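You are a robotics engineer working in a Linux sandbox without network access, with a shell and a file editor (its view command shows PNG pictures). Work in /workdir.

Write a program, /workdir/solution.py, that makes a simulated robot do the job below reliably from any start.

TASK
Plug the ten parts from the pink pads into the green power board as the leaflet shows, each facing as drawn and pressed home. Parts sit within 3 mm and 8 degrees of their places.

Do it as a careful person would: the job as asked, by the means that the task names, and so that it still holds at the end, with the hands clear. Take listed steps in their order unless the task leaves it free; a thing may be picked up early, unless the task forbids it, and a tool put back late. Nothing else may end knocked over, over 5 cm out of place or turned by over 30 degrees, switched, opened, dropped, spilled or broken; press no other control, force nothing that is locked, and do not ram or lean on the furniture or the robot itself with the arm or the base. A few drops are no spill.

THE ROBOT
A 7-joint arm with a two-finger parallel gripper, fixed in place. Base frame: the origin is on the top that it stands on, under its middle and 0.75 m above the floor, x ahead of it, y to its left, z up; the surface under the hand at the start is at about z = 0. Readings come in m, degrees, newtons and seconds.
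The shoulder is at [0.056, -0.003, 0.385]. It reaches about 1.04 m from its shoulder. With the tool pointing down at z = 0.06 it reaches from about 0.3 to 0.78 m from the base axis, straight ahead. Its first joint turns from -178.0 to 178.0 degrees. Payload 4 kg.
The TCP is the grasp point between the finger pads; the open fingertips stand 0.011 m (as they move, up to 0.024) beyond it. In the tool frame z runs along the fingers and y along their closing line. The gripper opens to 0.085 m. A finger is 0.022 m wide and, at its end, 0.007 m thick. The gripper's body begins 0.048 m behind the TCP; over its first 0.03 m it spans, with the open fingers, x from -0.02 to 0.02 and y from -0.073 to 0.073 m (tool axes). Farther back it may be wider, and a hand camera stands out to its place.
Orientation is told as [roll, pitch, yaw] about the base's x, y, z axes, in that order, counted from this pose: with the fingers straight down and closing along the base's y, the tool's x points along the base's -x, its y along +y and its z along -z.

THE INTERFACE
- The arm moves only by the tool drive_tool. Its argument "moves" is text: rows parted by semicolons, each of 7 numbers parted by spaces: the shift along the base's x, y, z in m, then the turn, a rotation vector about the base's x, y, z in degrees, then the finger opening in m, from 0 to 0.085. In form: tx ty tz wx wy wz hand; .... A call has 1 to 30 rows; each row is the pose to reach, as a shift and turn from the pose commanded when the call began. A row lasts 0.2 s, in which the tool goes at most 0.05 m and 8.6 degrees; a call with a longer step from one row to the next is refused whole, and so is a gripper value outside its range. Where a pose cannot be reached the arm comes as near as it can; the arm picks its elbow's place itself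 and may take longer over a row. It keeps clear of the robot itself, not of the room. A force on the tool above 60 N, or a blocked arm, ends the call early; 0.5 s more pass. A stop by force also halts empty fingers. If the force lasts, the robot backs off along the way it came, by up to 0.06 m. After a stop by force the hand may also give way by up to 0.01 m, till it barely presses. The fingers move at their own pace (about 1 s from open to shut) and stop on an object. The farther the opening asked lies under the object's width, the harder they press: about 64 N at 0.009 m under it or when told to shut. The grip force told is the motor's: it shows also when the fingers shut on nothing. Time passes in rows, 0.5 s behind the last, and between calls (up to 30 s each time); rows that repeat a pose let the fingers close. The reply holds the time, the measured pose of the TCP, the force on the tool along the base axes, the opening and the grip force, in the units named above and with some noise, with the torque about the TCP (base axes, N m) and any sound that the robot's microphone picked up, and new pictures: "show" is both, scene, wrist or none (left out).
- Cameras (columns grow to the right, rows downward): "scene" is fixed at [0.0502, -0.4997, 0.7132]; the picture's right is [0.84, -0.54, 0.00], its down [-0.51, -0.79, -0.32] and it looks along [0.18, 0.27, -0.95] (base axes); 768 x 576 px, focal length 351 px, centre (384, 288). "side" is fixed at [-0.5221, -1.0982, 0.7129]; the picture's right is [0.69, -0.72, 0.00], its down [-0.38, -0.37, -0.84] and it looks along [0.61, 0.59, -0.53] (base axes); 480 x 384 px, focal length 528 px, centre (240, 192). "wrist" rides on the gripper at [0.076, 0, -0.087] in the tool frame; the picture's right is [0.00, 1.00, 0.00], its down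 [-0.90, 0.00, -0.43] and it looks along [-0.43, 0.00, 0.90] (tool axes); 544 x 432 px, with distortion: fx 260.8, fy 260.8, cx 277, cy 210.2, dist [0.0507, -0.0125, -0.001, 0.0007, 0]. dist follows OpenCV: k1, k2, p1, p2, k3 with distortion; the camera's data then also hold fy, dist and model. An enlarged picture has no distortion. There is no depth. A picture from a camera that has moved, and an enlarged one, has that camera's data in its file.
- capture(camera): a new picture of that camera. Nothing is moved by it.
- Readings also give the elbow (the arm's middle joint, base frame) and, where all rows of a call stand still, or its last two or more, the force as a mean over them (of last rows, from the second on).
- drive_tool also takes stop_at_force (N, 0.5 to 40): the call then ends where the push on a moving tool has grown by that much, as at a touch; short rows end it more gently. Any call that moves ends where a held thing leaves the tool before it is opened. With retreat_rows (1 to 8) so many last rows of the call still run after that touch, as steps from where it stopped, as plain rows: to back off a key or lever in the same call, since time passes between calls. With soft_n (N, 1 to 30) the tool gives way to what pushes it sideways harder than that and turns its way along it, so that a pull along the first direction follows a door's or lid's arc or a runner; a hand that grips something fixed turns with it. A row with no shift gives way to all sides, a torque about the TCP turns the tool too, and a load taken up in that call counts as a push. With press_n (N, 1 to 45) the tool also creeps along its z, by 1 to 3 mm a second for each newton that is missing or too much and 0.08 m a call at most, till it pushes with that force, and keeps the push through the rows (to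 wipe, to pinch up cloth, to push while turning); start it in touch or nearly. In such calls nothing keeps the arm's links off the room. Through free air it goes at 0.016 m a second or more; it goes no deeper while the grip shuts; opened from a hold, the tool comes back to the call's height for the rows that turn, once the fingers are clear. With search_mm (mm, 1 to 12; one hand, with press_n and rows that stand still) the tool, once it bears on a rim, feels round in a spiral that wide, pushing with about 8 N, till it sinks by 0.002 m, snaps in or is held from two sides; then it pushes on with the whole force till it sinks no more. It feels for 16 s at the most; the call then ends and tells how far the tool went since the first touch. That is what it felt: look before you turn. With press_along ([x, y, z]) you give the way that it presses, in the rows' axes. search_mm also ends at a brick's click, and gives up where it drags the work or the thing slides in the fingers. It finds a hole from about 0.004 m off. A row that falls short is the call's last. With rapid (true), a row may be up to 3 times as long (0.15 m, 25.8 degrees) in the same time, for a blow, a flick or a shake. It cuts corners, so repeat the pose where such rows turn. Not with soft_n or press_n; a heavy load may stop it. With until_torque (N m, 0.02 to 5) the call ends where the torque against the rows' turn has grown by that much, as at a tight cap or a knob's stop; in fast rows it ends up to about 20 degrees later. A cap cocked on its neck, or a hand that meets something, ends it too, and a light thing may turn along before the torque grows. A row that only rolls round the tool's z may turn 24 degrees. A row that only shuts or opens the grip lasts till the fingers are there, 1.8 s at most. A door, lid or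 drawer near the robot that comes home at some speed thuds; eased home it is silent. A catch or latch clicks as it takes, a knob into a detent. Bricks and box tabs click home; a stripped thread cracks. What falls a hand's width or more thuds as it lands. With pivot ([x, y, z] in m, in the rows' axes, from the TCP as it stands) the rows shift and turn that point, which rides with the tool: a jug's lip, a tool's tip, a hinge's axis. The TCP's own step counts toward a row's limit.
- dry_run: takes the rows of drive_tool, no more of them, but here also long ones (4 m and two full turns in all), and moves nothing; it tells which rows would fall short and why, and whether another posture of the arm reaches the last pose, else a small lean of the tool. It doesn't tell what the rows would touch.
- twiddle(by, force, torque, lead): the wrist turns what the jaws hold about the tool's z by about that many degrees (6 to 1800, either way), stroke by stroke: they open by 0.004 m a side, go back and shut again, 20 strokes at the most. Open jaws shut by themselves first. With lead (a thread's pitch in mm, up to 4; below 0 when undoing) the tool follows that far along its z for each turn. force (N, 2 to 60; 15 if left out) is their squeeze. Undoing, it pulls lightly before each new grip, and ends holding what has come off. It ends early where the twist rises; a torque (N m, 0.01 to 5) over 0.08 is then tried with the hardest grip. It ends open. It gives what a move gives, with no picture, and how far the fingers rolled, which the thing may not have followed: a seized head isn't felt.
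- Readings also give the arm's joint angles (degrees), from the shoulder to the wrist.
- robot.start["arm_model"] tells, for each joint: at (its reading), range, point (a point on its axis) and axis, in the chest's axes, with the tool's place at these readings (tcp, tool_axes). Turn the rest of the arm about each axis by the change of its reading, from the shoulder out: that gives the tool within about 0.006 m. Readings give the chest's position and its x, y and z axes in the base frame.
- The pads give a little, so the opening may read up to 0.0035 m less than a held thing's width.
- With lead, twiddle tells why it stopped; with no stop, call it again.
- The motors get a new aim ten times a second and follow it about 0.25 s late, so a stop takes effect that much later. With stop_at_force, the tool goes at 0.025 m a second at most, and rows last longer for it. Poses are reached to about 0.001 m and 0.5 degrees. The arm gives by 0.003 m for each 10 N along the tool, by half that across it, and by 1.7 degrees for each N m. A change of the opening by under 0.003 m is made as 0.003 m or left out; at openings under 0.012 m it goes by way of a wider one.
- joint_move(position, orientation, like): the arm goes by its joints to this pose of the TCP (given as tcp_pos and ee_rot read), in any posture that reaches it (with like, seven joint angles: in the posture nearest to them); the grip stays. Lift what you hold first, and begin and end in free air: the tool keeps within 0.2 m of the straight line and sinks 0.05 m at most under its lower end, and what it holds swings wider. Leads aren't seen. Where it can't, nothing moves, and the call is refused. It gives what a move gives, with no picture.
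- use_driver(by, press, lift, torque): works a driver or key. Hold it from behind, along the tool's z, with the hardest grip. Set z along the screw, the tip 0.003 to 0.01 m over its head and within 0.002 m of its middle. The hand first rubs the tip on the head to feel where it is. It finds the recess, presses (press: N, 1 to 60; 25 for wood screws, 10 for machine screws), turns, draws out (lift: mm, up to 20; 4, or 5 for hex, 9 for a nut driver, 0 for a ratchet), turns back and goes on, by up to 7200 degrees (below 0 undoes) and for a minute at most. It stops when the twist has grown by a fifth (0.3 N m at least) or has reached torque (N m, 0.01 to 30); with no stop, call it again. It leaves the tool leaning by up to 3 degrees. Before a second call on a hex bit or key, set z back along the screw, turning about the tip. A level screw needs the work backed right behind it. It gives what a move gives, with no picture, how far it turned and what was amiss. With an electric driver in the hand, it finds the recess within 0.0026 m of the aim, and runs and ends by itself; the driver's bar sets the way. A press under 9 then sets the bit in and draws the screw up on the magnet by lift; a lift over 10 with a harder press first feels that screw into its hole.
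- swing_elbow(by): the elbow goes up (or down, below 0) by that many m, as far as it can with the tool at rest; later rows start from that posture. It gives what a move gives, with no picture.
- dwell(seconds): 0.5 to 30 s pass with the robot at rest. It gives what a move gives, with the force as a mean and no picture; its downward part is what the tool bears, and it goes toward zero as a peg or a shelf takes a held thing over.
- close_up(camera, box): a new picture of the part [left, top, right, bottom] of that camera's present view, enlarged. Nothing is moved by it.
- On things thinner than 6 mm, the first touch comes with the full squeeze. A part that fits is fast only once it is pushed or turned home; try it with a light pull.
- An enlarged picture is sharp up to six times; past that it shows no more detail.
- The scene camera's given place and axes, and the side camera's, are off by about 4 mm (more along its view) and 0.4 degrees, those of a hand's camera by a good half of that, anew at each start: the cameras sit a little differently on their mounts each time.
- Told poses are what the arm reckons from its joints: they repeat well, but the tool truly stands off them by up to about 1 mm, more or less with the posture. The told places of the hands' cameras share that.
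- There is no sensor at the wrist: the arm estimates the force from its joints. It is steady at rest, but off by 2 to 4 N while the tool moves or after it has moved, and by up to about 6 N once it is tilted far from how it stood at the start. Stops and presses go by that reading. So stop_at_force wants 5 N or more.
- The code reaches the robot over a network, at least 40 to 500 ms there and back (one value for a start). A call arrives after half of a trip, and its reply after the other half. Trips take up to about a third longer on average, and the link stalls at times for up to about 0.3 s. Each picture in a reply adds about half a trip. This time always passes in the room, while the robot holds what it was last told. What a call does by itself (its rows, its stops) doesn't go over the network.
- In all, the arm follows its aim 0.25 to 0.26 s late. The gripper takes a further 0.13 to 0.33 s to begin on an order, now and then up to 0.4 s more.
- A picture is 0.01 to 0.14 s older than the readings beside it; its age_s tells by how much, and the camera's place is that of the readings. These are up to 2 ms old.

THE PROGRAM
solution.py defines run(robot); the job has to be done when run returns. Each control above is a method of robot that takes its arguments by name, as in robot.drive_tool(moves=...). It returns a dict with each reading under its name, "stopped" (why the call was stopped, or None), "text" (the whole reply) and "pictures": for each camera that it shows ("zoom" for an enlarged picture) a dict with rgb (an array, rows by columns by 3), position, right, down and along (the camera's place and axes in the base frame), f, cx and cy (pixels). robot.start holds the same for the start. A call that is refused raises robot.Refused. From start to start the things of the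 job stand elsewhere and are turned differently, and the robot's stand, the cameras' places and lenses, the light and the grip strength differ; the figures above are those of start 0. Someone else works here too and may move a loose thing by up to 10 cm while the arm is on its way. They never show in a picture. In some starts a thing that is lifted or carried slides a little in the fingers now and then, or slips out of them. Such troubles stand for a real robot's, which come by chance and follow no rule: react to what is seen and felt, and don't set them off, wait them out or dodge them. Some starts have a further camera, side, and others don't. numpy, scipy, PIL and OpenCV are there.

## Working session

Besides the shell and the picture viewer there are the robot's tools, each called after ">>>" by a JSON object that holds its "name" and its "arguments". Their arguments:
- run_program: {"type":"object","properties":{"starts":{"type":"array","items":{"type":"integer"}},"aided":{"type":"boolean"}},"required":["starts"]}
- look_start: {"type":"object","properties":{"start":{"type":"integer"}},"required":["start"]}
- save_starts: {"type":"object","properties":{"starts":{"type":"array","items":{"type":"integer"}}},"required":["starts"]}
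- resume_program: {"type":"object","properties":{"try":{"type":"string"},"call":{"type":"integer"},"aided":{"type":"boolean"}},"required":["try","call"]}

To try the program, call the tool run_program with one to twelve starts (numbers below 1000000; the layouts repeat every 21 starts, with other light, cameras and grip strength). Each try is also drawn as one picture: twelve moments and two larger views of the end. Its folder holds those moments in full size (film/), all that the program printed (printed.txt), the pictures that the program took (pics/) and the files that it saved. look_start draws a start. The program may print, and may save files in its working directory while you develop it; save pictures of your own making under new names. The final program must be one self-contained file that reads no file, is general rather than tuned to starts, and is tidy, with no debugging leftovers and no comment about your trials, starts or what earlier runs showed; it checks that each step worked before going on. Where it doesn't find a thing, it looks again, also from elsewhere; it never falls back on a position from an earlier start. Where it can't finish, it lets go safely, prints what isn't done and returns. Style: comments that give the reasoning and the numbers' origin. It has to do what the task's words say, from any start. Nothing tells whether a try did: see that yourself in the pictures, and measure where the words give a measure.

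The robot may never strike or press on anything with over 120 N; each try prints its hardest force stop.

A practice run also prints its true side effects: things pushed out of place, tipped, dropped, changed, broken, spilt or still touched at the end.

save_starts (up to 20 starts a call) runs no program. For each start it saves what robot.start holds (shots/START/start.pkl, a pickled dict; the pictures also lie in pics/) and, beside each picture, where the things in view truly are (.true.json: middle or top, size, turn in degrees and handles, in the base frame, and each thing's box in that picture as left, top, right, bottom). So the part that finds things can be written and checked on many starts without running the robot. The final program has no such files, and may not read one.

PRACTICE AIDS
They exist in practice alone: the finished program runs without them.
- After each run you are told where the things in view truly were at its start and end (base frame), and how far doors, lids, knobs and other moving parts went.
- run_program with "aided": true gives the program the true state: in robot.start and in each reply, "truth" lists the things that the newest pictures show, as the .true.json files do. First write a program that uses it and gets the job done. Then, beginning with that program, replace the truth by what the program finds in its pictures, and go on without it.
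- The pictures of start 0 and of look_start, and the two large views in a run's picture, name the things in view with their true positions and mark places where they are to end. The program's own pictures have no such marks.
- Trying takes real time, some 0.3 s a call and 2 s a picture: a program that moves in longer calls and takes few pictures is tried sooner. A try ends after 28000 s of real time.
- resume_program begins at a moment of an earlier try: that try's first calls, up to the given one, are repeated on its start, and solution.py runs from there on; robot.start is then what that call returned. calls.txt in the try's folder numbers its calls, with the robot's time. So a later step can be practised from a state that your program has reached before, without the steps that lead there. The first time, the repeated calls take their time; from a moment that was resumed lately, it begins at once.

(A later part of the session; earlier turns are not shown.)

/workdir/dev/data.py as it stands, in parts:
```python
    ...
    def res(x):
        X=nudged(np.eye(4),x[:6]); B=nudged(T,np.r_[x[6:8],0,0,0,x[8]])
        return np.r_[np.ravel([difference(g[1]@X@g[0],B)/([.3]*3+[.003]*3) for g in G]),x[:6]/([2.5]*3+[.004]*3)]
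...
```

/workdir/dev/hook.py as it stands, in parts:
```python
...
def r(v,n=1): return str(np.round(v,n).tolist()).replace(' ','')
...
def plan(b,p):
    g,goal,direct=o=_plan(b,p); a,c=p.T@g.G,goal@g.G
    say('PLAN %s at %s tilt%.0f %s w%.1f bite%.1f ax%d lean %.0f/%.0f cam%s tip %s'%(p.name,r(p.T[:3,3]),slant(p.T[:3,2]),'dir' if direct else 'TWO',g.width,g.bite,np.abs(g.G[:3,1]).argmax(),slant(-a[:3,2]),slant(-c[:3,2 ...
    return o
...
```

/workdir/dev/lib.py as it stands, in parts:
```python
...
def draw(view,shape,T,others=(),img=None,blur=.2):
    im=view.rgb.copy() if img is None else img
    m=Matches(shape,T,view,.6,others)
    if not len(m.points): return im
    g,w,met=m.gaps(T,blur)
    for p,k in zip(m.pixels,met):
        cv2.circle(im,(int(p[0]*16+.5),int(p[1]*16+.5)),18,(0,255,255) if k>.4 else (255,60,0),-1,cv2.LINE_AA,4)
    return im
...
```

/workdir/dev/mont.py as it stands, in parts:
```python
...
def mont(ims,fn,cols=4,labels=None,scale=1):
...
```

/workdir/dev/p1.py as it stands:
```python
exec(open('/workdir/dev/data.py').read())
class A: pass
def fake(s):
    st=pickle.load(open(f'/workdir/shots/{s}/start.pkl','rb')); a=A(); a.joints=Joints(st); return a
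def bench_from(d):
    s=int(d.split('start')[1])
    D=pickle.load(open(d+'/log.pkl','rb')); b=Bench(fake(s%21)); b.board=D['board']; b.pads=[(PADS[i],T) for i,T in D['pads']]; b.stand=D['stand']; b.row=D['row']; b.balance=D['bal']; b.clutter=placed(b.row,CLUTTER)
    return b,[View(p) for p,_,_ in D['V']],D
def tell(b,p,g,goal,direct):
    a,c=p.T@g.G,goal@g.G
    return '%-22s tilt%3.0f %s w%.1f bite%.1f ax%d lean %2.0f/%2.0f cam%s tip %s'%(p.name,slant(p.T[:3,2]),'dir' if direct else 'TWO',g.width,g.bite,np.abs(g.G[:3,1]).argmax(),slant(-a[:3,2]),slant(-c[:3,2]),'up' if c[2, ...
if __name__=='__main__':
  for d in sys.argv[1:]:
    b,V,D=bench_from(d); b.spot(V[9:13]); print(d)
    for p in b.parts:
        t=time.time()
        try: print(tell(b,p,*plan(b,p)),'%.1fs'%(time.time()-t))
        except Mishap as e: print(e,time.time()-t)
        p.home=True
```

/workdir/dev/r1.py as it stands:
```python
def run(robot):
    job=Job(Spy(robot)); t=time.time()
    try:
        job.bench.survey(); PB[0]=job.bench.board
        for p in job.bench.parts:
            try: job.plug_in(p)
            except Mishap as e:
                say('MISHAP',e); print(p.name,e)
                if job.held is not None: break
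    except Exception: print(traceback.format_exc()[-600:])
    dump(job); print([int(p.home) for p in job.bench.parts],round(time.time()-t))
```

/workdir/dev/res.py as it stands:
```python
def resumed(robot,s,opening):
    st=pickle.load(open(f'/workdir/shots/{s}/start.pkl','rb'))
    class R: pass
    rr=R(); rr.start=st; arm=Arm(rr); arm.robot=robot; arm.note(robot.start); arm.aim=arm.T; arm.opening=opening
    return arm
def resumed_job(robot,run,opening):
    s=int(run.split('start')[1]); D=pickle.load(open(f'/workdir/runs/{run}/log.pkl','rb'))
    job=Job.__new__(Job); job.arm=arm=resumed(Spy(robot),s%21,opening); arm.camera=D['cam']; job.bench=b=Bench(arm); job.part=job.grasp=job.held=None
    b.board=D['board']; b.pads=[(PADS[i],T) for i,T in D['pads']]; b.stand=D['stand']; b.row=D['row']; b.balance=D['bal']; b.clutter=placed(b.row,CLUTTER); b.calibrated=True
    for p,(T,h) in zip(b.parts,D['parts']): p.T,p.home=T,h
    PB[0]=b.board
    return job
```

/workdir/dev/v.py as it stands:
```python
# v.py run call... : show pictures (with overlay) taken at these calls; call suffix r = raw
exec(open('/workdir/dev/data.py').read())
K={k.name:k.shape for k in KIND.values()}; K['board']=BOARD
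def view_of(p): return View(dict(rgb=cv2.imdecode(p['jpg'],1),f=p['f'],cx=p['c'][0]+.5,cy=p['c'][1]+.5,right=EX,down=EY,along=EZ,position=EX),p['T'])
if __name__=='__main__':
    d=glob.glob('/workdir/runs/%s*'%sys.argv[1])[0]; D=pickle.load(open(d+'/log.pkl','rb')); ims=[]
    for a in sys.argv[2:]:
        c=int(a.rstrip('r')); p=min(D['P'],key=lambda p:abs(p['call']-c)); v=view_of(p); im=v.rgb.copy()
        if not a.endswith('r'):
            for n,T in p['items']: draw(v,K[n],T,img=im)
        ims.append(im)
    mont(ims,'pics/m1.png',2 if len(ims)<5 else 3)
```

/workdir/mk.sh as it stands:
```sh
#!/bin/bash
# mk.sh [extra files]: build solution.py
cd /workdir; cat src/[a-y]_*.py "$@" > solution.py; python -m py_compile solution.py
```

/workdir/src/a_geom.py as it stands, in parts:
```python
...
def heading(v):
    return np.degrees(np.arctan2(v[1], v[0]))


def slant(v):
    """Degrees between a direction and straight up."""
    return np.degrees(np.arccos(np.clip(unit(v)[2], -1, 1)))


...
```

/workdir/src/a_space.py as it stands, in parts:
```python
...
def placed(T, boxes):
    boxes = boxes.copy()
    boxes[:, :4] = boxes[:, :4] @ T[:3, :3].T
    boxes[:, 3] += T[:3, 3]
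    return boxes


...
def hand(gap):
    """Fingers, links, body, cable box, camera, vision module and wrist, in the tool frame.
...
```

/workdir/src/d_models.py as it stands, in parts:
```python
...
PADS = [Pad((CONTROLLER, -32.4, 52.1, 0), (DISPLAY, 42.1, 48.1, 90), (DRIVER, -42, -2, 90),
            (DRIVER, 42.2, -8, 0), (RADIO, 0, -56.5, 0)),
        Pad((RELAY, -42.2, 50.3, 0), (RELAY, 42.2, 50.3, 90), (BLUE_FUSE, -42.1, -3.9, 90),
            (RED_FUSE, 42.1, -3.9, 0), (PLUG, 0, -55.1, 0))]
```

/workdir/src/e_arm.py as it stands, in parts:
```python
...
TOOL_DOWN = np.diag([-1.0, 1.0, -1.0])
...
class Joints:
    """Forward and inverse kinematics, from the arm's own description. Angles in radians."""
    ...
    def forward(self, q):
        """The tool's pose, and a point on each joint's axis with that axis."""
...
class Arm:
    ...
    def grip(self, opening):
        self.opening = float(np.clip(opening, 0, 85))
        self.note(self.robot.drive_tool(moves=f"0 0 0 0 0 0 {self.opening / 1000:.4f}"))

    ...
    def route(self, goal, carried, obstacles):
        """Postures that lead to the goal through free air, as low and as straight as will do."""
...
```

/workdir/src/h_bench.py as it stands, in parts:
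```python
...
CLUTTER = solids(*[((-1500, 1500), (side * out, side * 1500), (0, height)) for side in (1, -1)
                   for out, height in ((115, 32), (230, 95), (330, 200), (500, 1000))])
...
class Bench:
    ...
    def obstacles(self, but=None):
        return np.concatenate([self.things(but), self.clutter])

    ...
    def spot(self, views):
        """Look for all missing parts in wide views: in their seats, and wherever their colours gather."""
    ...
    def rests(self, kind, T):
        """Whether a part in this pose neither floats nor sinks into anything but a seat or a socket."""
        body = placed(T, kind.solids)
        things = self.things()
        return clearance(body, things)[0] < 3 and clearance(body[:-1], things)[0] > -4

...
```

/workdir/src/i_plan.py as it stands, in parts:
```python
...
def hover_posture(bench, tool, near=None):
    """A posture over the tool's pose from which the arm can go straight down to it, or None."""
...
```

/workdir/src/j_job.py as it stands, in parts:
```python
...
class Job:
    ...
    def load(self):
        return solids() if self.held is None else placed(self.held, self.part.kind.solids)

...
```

```bash
cd /workdir && grep -v "glide" runs/021_start0/log.txt | cut -c1-150; grep -n -B12 -A22 "pushed most" runs/021_start0/log.txt | grep glide | tail -12
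```

```text
[5] inspect driver (DRIVE A) True 0.75/0.82 [19.0,-245.3,16.8]
[5] PLAN driver (DRIVE A) at [19.0,-245.3,16.8] tilt0 dir w11.4 bite9.4 ax1 lean 5/5 camdn tip [1.7,0.0,5.6]
[6]    grip 19.4 -> 19.2 0N F [0.4,1.7,-0.8]
[21]    grip 2.4 -> 11.1 47N F [0.4,1.0,1.2]
[23] pick done
[24]   held [-0.5,-0.0,-0.2] [-0.2,0.2,0.0] 0.66 slid 0.03/0.43
[26]   board [0.2,-0.1,0.2] 0.69
[27]   held [-0.3,-0.0,-0.4] [-0.2,0.4,0.0] 0.66 slid -0.05/0.51
[32]   board [-0.2,0.1,-0.2] 0.68
[33]   held [-0.2,0.0,-0.6] [-0.3,0.3,0.1] 0.67 slid 0.37/0.37
[48]    grip 19.4 -> 19.2 0N F [0.4,3.6,0.5]
[55] inspect radio (RADIO) True 0.38/0.75 [-26.4,-201.1,16.5]
[55] PLAN radio (RADIO) at [-26.4,-201.1,16.5] tilt4 dir w4.6 bite10.8 ax1 lean 6/5 camdn tip [-0.8,-0.7,4.6]
[56]    grip 12.6 -> 12.0 0N F [-1.1,1.3,-0.1]
[72]    grip 0.0 -> 4.5 60N F [0.4,0.1,0.1]
[74] pick done
[75]   held [0.6,-0.1,-0.0] [0.9,1.2,-0.2] 0.57 slid 0.03/0.50
[76] !! travel Mishap a move was refused: it found no way there; nothing moved
[77]    grip 40.0 -> 39.9 0N F [-0.3,2.9,-1.7]
[85] inspect relay (RELAY 1) True 0.47/0.80 [91.6,-685.1,16.6]
[85] PLAN relay (RELAY 1) at [91.6,-685.1,16.6] tilt0 dir w21.7 bite10.6 ax0 lean 5/5 camdn tip [0.0,-0.7,3.8]
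[86]    grip 29.7 -> 30.0 0N F [-1.0,2.1,-0.2]
[96]    grip 12.7 -> 21.9 62N F [1.3,2.1,1.3]
[98] pick done
[99]   held [-0.1,-0.1,0.3] [-0.4,0.4,-0.3] 0.72 slid 0.26/0.44
[102] !! travel Mishap a move was refused: it found no way there; nothing moved
[103]    grip 40.0 -> 40.5 0N F [-1.8,0.5,1.4]
[114] inspect red fuse (10 A) True 0.82/0.75 [37.7,-681.2,16.8]
[114] PLAN red fuse (10 A) at [37.7,-681.2,16.8] tilt0 dir w5.2 bite9.8 ax1 lean 0/0 camup tip [0.0,0.0,2.7]
[115]    grip 13.2 -> 13.5 0N F [0.3,2.0,1.9]
[122]    grip 0.0 -> 5.1 61N F [-1.0,2.8,1.1]
[124] pick done
[125]   held [0.1,0.2,-0.0] [1.8,0.7,-0.4] 0.53 slid -0.04/0.31
[128]   board [-0.1,0.2,0.0] 0.58
[129]   held [9.3,-0.1,10.6] [1.5,-39.9,-1.7] 0.58 slid -0.36/0.59
[131]   board [0.0,0.1,-0.2] 0.65
[132]   held [-5.6,0.1,8.0] [1.7,-40.5,-1.8] 0.64 slid 0.16/0.68
[151]    grip 13.2 -> 12.9 0N F [0.7,0.9,1.5]
[154]    grip 0.0 -> 0.0 51N F [-0.8,0.8,-1.9]
[159]   board [-0.3,-0.3,-0.2] 0.81
[163] press done
[167] inspect terminal plug (POWER) True 0.79/0.87 [28.0,-626.5,12.2]
[167] PLAN terminal plug (POWER) at [28.0,-626.5,12.2] tilt90 TWO w21.0 bite9.2 ax0 lean 1/0 camup tip [0.0,-4.2,8.0]
[168]    grip 29.0 -> 28.8 0N F [1.7,0.7,2.8]
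[177]    grip 12.0 -> 20.7 55N F [1.0,2.0,-0.7]
[179] pick done
[180]   held [-0.2,0.3,-0.2] [0.7,0.8,0.6] 0.75 slid 0.26/0.75
[183]   held [-0.2,0.2,-0.2] [1.1,-0.2,1.1] 0.78 slid 0.70/0.78
[185]    height -18.7
[186]    grip 29.0 -> 29.7 0N F [0.7,2.4,0.7]
[188] put_down done
[192] inspect terminal plug (POWER) True 0.78/0.89 [69.8,-641.9,12.4]
[192] PLAN terminal plug (POWER) at [69.8,-641.9,12.4] tilt90 dir w21.0 bite6.2 ax0 lean 35/55 camup tip [0.0,2.2,7.1]
[193]    grip 29.0 -> 29.7 0N F [-1.0,-1.3,1.6]
[208]    grip 12.0 -> 20.7 51N F [0.4,1.3,0.5]
[210] pick done
[211]   held [-0.5,0.4,-0.1] [0.3,-0.3,0.3] 0.81 slid 0.62/0.83
[216]   board [0.4,-0.3,0.1] 0.61
[217]   held [0.6,0.4,3.4] [0.5,2.1,0.1] 0.79 slid 0.25/0.82
[220]   board [-0.1,0.3,-0.1] 0.61
[221]   held [0.9,0.4,3.1] [0.5,2.6,0.2] 0.78 slid 0.49/0.63
[233]    grip 29.0 -> 29.7 0N F [0.7,-1.0,0.7]
[243] inspect blue fuse (15 A) True 0.89/0.86 [122.9,-657.1,8.2]
[243] PLAN blue fuse (15 A) at [122.9,-657.1,8.2] tilt106 TWO w19.1 bite2.3 ax0 lean 16/19 camup tip [0.0,1.9,11.4]
[244]    grip 27.1 -> 26.7 0N F [1.3,1.2,1.5]
[252]    grip 15.1 -> 18.3 17N F [0.5,2.6,1.0]
[254] pick done
[255]   held [-0.2,0.1,0.6] [0.3,-1.8,0.9] 0.83 slid 0.13/0.67
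[257] !! travel Slipped the part slipped out of the fingers
[257] !! put_down Slipped the part slipped out of the fingers
[258]    grip 40.0 -> 39.9 0N F [0.5,2.7,0.6]
```

```bash
cd /workdir && python dev/v.py 021 125r 129 132 159r 211 217; sed -n 76,79p runs/021_start0/calls.txt;  sed -n 283,288p runs/021_start0/calls.txt
```

```text
76 108.6 s drive_tool
77 109.8 s drive_tool
78 111.4 s drive_tool
79 112.8 s drive_tool
283 439.4 s joint_move
284 442.3 s joint_move
285 443.7 s drive_tool
286 445.1 s drive_tool
287 446.6 s drive_tool
```

View /workdir/pics/m1.png

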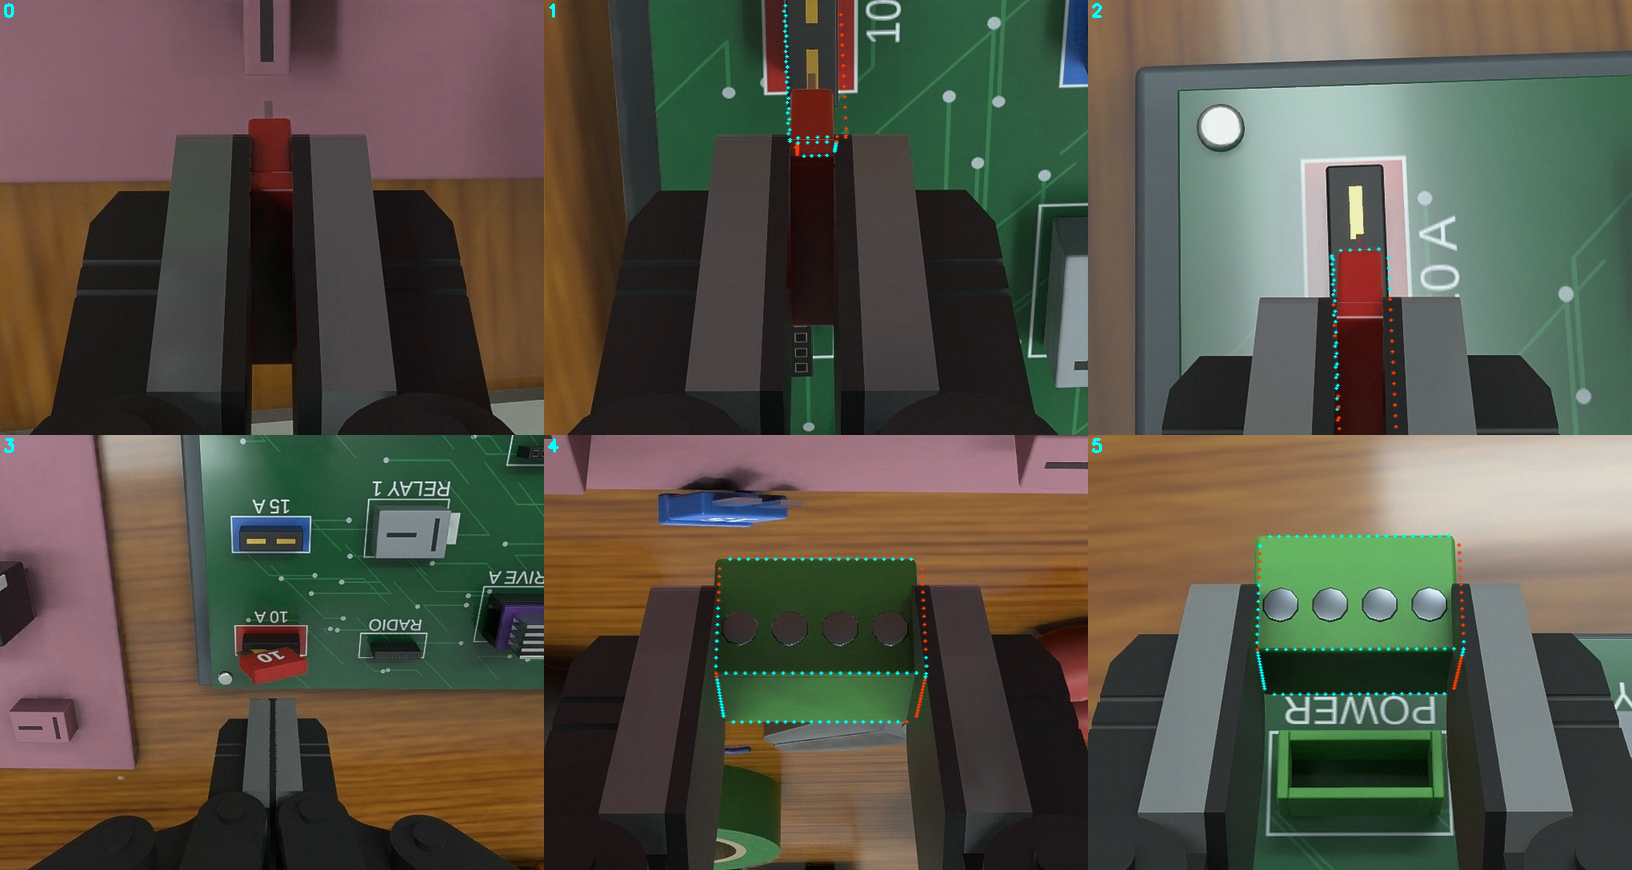

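```bash
cd /workdir
cat > dev/q3.py <<'E'
exec(open('/workdir/dev/p1.py').read().rsplit("if __name__",1)[0])
D=pickle.load(open('runs/021_start0/log.pkl','rb')); J=fake(0).joints
print(np.degrees(J.limits).T)
E
python dev/q3.py; sed -n 100,106p runs/021_start0/calls.txt; sed -n 124,131p runs/021_start0/calls.txt
cat > dev/ex8.py <<'E'
def run(robot):
    job=resumed_job(robot,'017_start0',0); b=job.bench; arm=job.arm
    D=pickle.load(open('/workdir/runs/021_start0/log.pkl','rb'))
    p=b.parts[4]; p.T=[v for v in D['P'] if v['call']==55][0]['items'][0][1]
    g,goal,_=plan(b,p); q=hover_posture(b,goal@g.G,arm.q); p.T=None
    way=arm.route(q,hand(5),b.obstacles())
    for w in way: print(r(np.degrees(w),0),r(arm.joints.forward(w)[0][:3,3],0))
    a=way[0]; 
    for t in (.05,.2,.4,.6):
        q=a+(way[-1]-a)*t; T=arm.joints.forward(q)[0]
        try:
            rep=robot.joint_move(position=(T[:3, 3] / 1000).tolist(), like=np.degrees(q).tolist(),orientation=Rotation.from_matrix(T[:3, :3] @ TOOL_DOWN).as_euler("xyz", degrees=True).tolist())
            print(t,r(np.degrees(q),0),r(T[:3,3],0),'->',r(rep['joint angles'],0),rep['time'],rep['gripper_force'])
        except robot.Refused as e: print(t,r(np.degrees(q),0),r(T[:3,3],0),e)
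E
./mk.sh dev/hook.py dev/res.py dev/ex8.py
```

```text
[[-175. -126. -175.    2. -175. -117. -175.]
 [ 175.  126.  175.  145.  175.  117.  175.]]
100 150.5 s drive_tool
101 151.9 s drive_tool
102 153.5 s drive_tool
103 155.2 s drive_tool
104 155.3 s close_up
105 157.4 s drive_tool
106 159.0 s drive_tool
124 191.3 s drive_tool
125 192.9 s drive_tool
126 194.6 s drive_tool
127 194.7 s close_up
128 197.6 s joint_move
129 199.6 s joint_move
130 200.9 s drive_tool
131 202.6 s drive_tool
```

>>> {"name": "resume_program", "arguments": {"try": "021_start0", "call": 104}}

```text
start 0: the program ran to its end; ended at 162 s after 4 calls; force stops 0; side effects: pb radio is still touched; picture: runs/022_start0/film.png
truly, at the start (base frame, m): power board middle [0.026, -0.425, 0.016], turned -94.0 degrees; controller module middle [0.083, -0.174, 0.018], turned -93.0 degrees; display module middle [0.075, -0.248, 0.018], turned -3.0 degrees; driver module middle [0.029, -0.162, 0.022], turned -3.0 degrees; driver module middle [0.019, -0.245, 0.022], turned -93.0 degrees; radio module middle [-0.028, -0.201, 0.03], turned -93.0 degrees; relay middle [0.04, -0.597, 0.025], turned -4.0 degrees; relay middle [0.091, -0.685, 0.025], turned -4.0 degrees; red blade fuse middle [0.037, -0.681, 0.02], turned -94.0 degrees; blue blade fuse middle [0.125, -0.659, 0.008], turned 47.0 degrees; terminal plug middle [0.027, -0.63, 0.013], turned -9.0 degrees; fume extractor switch middle [0.52, -0.495, 0.149], turned to -10.0 degrees (shut -10.0, open 10.0); brass wool middle [0.33, -0.39, 0.022], slid to -0.0 (shut 0.0, open 0.012); soldering iron middle [0.404, -0.31, 0.036], turned 0.0 degrees; brass tip cleaner middle [0.33, -0.39, 0.015], turned -90.0 degrees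; extractor rotor middle [0.513, -0.45, 0.074], turned to 0.0 degrees (shut 0.0, open 360.0)
truly, at the end (base frame, m): power board middle [0.027, -0.426, 0.016], turned -94.0 degrees; controller module middle [-0.013, -0.341, 0.047], turned -91.0 degrees; display module middle [-0.018, -0.416, 0.05], turned 0.0 degrees; driver module middle [-0.066, -0.332, 0.035], turned 0.0 degrees; driver module middle [0.059, -0.421, 0.035], turned -94.0 degrees; radio module middle [-0.085, -0.415, 0.067], turned -92.0 degrees; relay middle [0.04, -0.597, 0.025], turned -4.0 degrees; relay middle [0.091, -0.685, 0.025], turned -4.0 degrees; red blade fuse middle [0.037, -0.681, 0.02], turned -94.0 degrees; blue blade fuse middle [0.125, -0.659, 0.008], turned 47.0 degrees; terminal plug middle [0.027, -0.63, 0.013], turned -9.0 degrees; module pad middle [-0.061, -0.374, 0.028], turned -91.0 degrees; relay pad middle [0.044, -0.64, 0.009], turned -94.0 degrees; lamp circuit board middle [0.225, -0.42, 0.011], turned -99.0 degrees; solder reel middle [0.215, -0.325, 0.011], turned -90.0 degrees; pliers middle [0.208, -0.583, 0.008], turned -73.0 degrees
truly, parts that move: fume extractor switch turns from -10 (shut) to 10 (open) degrees: -10 at the start, -10 to -10 on the way, -10 at the end; brass wool slides from 0 (shut) to 12 (open) mm: -0 at the start, -0 to -0 on the way, -0 at the end; extractor rotor turns from 0 (shut) to 360 (open) degrees: 0 at the start, 0 to 0 on the way, 0 at the end
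[-103.0,40.0,18.0,144.0,106.0,-13.0,-81.0] [-29.0,-202.0,90.0]
[-103.0,40.0,18.0,144.0,106.0,-13.0,-81.0] [-29.0,-202.0,90.0]
[-98.0,50.0,-14.0,97.0,16.0,40.0,-18.0] [67.0,-463.0,94.0]
[-98.0,50.0,-14.0,97.0,16.0,40.0,-18.0] [67.0,-463.0,94.0]
0.05 [-103.0,40.0,16.0,141.0,102.0,-11.0,-78.0] [-44.0,-227.0,85.0] -> [-102.0,40.0,18.0,141.0,102.0,-12.0,-78.0] 157.3 59.7
0.2 [-102.0,42.0,11.0,135.0,88.0,-3.0,-69.0] [-79.0,-295.0,79.0] -> [-99.0,43.0,15.0,135.0,96.0,-5.0,-74.0] 158.7 62.2
0.4 [-101.0,44.0,5.0,125.0,70.0,8.0,-56.0] [-98.0,-368.0,80.0] -> [-101.0,44.0,5.0,125.0,68.0,8.0,-53.0] 160.6 60.4
0.6 [-100.0,46.0,-1.0,116.0,52.0,19.0,-43.0] [-82.0,-417.0,82.0] -> [-101.0,46.0,-3.0,116.0,56.0,20.0,-46.0] 162.1 60.4
```

```bash
cd /workdir; ls runs/022_start0/film; grep -n -A22 "PLAN radio" runs/021_start0/log.txt | cut -c1-140; python - <<'E'
import sys; sys.argv=['v']
exec(open('/workdir/dev/v.py').read().rsplit("if __name__",1)[0])
from PIL import Image
D=pickle.load(open('runs/021_start0/log.pkl','rb')); ims=[]
for c in (53,55,75):
    p=min(D['P'],key=lambda p:abs(p['call']-c)); v=view_of(p); im=v.rgb.copy()
    for n,T in p['items']: draw(v,K[n],T,img=im)
    ims.append(im)
f=sorted(glob.glob('runs/022_start0/film/*'))[-1]; im=np.array(Image.open(f))[...,:3]; print(im.shape); ims.append(cv2.resize(im,(544,432)))
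mont(ims,'pics/m1.png',2)
E
```

```text
00_45s.png
01_56s.png
02_63s.png
03_74s.png
04_86s.png
05_91s.png
06_102s.png
07_109s.png
08_125s.png
09_140s.png
10_148s.png
11_162s.png
26:[55] PLAN radio (RADIO) at [-26.4,-201.1,16.5] tilt4 dir w4.6 bite10.8 ax1 lean 6/5 camdn tip [-0.8,-0.7,4.6]
27-[56]    grip 12.6 -> 12.0 0N F [-1.1,1.3,-0.1]
28-[63]    glide z62.90 aim62.93 F [1.6,1.5,0.6] gap12.0 SNAP 
29-[68]    glide z44.60 aim44.97 F [0.6,1.4,1.8] gap12.0 SNAP 
30-[72]    grip 0.0 -> 4.5 60N F [0.4,0.1,0.1]
31-[74] pick done
32-[75]   held [0.6,-0.1,-0.0] [0.9,1.2,-0.2] 0.57 slid 0.03/0.50
33-[76] !! travel Mishap a move was refused: it found no way there; nothing moved
34-[77]    grip 40.0 -> 39.9 0N F [-0.3,2.9,-1.7]
35-[85] inspect relay (RELAY 1) True 0.47/0.80 [91.6,-685.1,16.6]
36-[85] PLAN relay (RELAY 1) at [91.6,-685.1,16.6] tilt0 dir w21.7 bite10.6 ax0 lean 5/5 camdn tip [0.0,-0.7,3.8]
37-[86]    grip 29.7 -> 30.0 0N F [-1.0,2.1,-0.2]
38-[91]    glide z62.60 aim62.43 F [-0.8,1.9,-0.2] gap30.0 SNAP 
39-[94]    glide z44.00 aim44.14 F [-1.1,0.3,-0.1] gap30.0 SNAP 
40-[96]    grip 12.7 -> 21.9 62N F [1.3,2.1,1.3]
41-[98] pick done
42-[99]   held [-0.1,-0.1,0.3] [-0.4,0.4,-0.3] 0.72 slid 0.26/0.44
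43-[102] !! travel Mishap a move was refused: it found no way there; nothing moved
44-[103]    grip 40.0 -> 40.5 0N F [-1.8,0.5,1.4]
45-[114] inspect red fuse (10 A) True 0.82/0.75 [37.7,-681.2,16.8]
46-[114] PLAN red fuse (10 A) at [37.7,-681.2,16.8] tilt0 dir w5.2 bite9.8 ax1 lean 0/0 camup tip [0.0,0.0,2.7]
47-[115]    grip 13.2 -> 13.5 0N F [0.3,2.0,1.9]
48-[119]    glide z61.20 aim61.65 F [-0.7,0.5,0.7] gap13.5 SNAP 
(400, 640, 3)
```

View /workdir/pics/m1.png

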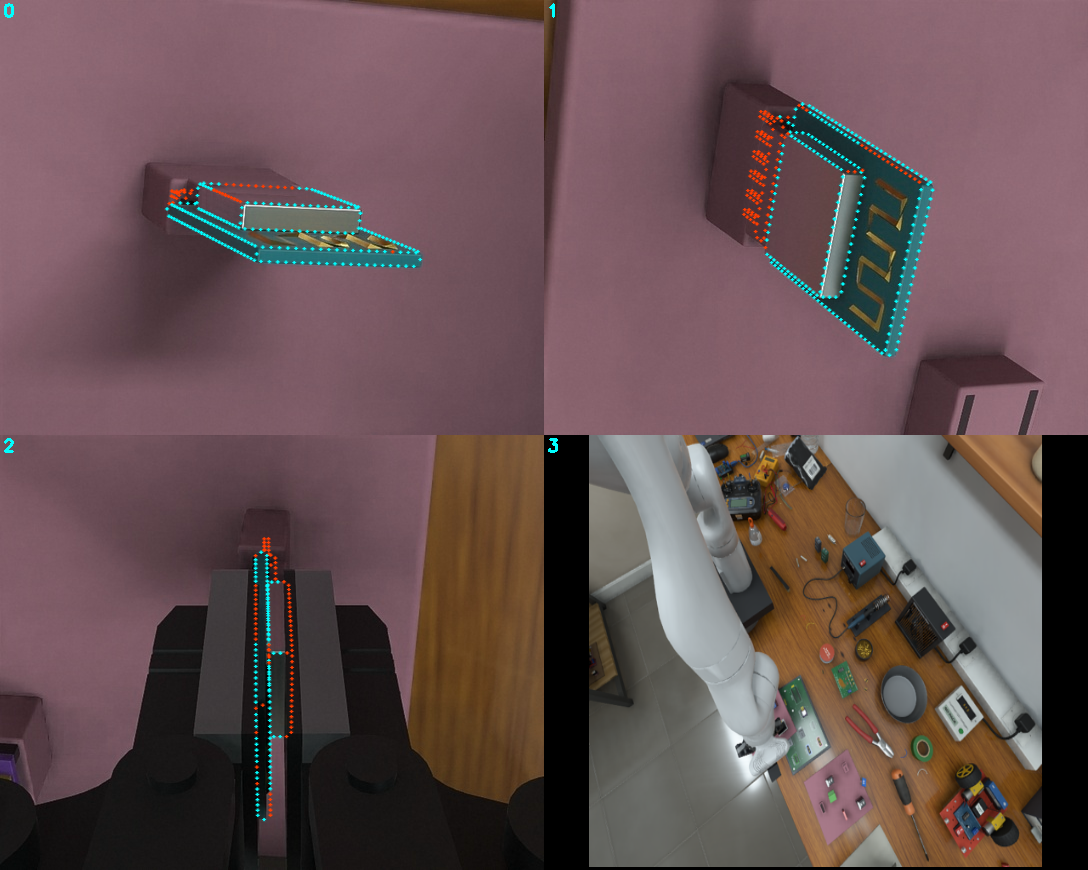

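```bash
cd /workdir
cat > dev/s1.py <<'E'
# s1.py run kindname : offline spot on the survey's pad views
exec(open('/workdir/dev/v.py').read().rsplit("if __name__",1)[0])
def bench_of(run):
    d=glob.glob('/workdir/runs/%s*'%run)[0]; s=int(d.split('start')[1]); D=pickle.load(open(d+'/log.pkl','rb'))
    class A: pass
    a=A(); a.joints=Joints(pickle.load(open(f'/workdir/shots/{s%21}/start.pkl','rb')))
    b=Bench(a); b.board=D['board']; b.pads=[(PADS[i],T) for i,T in D['pads']]; b.stand=D['stand']; b.row=D['row']; b.balance=D['bal']; b.clutter=placed(b.row,CLUTTER)
    return b,D,s
if __name__=='__main__':
    b,D,s=bench_of(sys.argv[1]); V=[view_of(p) for p in D['P'][9:13]]; _l=likeliest
    def likeliest(kind,*a):
        f=_l(kind,*a)
        if kind.name==sys.argv[2]: print('%.2f %.2f r%.0f'%(f.match,f.share,f.right),f.T[:3,3],'%.0f %.0f'%(slant(f.T[:3,2]),heading(f.T[:3,0])),b.rests(kind,f.T))
        return f
    b.spot(V); ims=[]
    for v in V:
        im=v.rgb.copy()
        for p in b.parts:
            if p.T is not None: draw(v,p.kind.shape,p.T,img=im)
        ims.append(im)
    mont(ims,'pics/m1.png',2)
E
python dev/s1.py 017 relay
```

```text
-0.92 0.30 r-836 [  99.31 -601.62   14.09] 9 -95 True
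-0.91 0.26 r-841 [  99.81 -601.17   15.27] 10 87 True
0.27 0.67 r314 [  91.68 -685.62   16.4 ] 1 -4 True
-0.12 0.51 r-145 [  91.5  -685.46   16.63] 1 175 True
0.05 0.45 r58 [  94.87 -687.38   13.64] 2 -4 True
0.07 0.35 r60 [  48.02 -599.32    9.72] 48 180 False
0.27 0.67 r318 [  91.69 -685.58   16.55] 1 -4 True
0.09 0.50 r75 [  42.4  -597.93   13.42] 1 -5 True
0.27 0.27 r30 [ 230.45 -625.55   17.69] 52 -19 False
-0.92 0.30 r-836 [  99.31 -601.62   14.09] 9 -95 True
-0.91 0.26 r-841 [  99.81 -601.17   15.27] 10 87 True
-0.13 0.61 r-3 [  91.62 -685.58   16.77] 1 -4 False
-0.38 0.29 r-21 [  92.6  -686.31   16.96] 7 172 False
0.07 0.35 r60 [  48.02 -599.32    9.72] 48 180 False
0.09 0.50 r75 [  42.4  -597.93   13.42] 1 -5 True
0.27 0.27 r30 [ 230.45 -625.55   17.69] 52 -19 False
0.72 0.14 r190 [-198.86  -46.42   26.66] 138 -3 False
```

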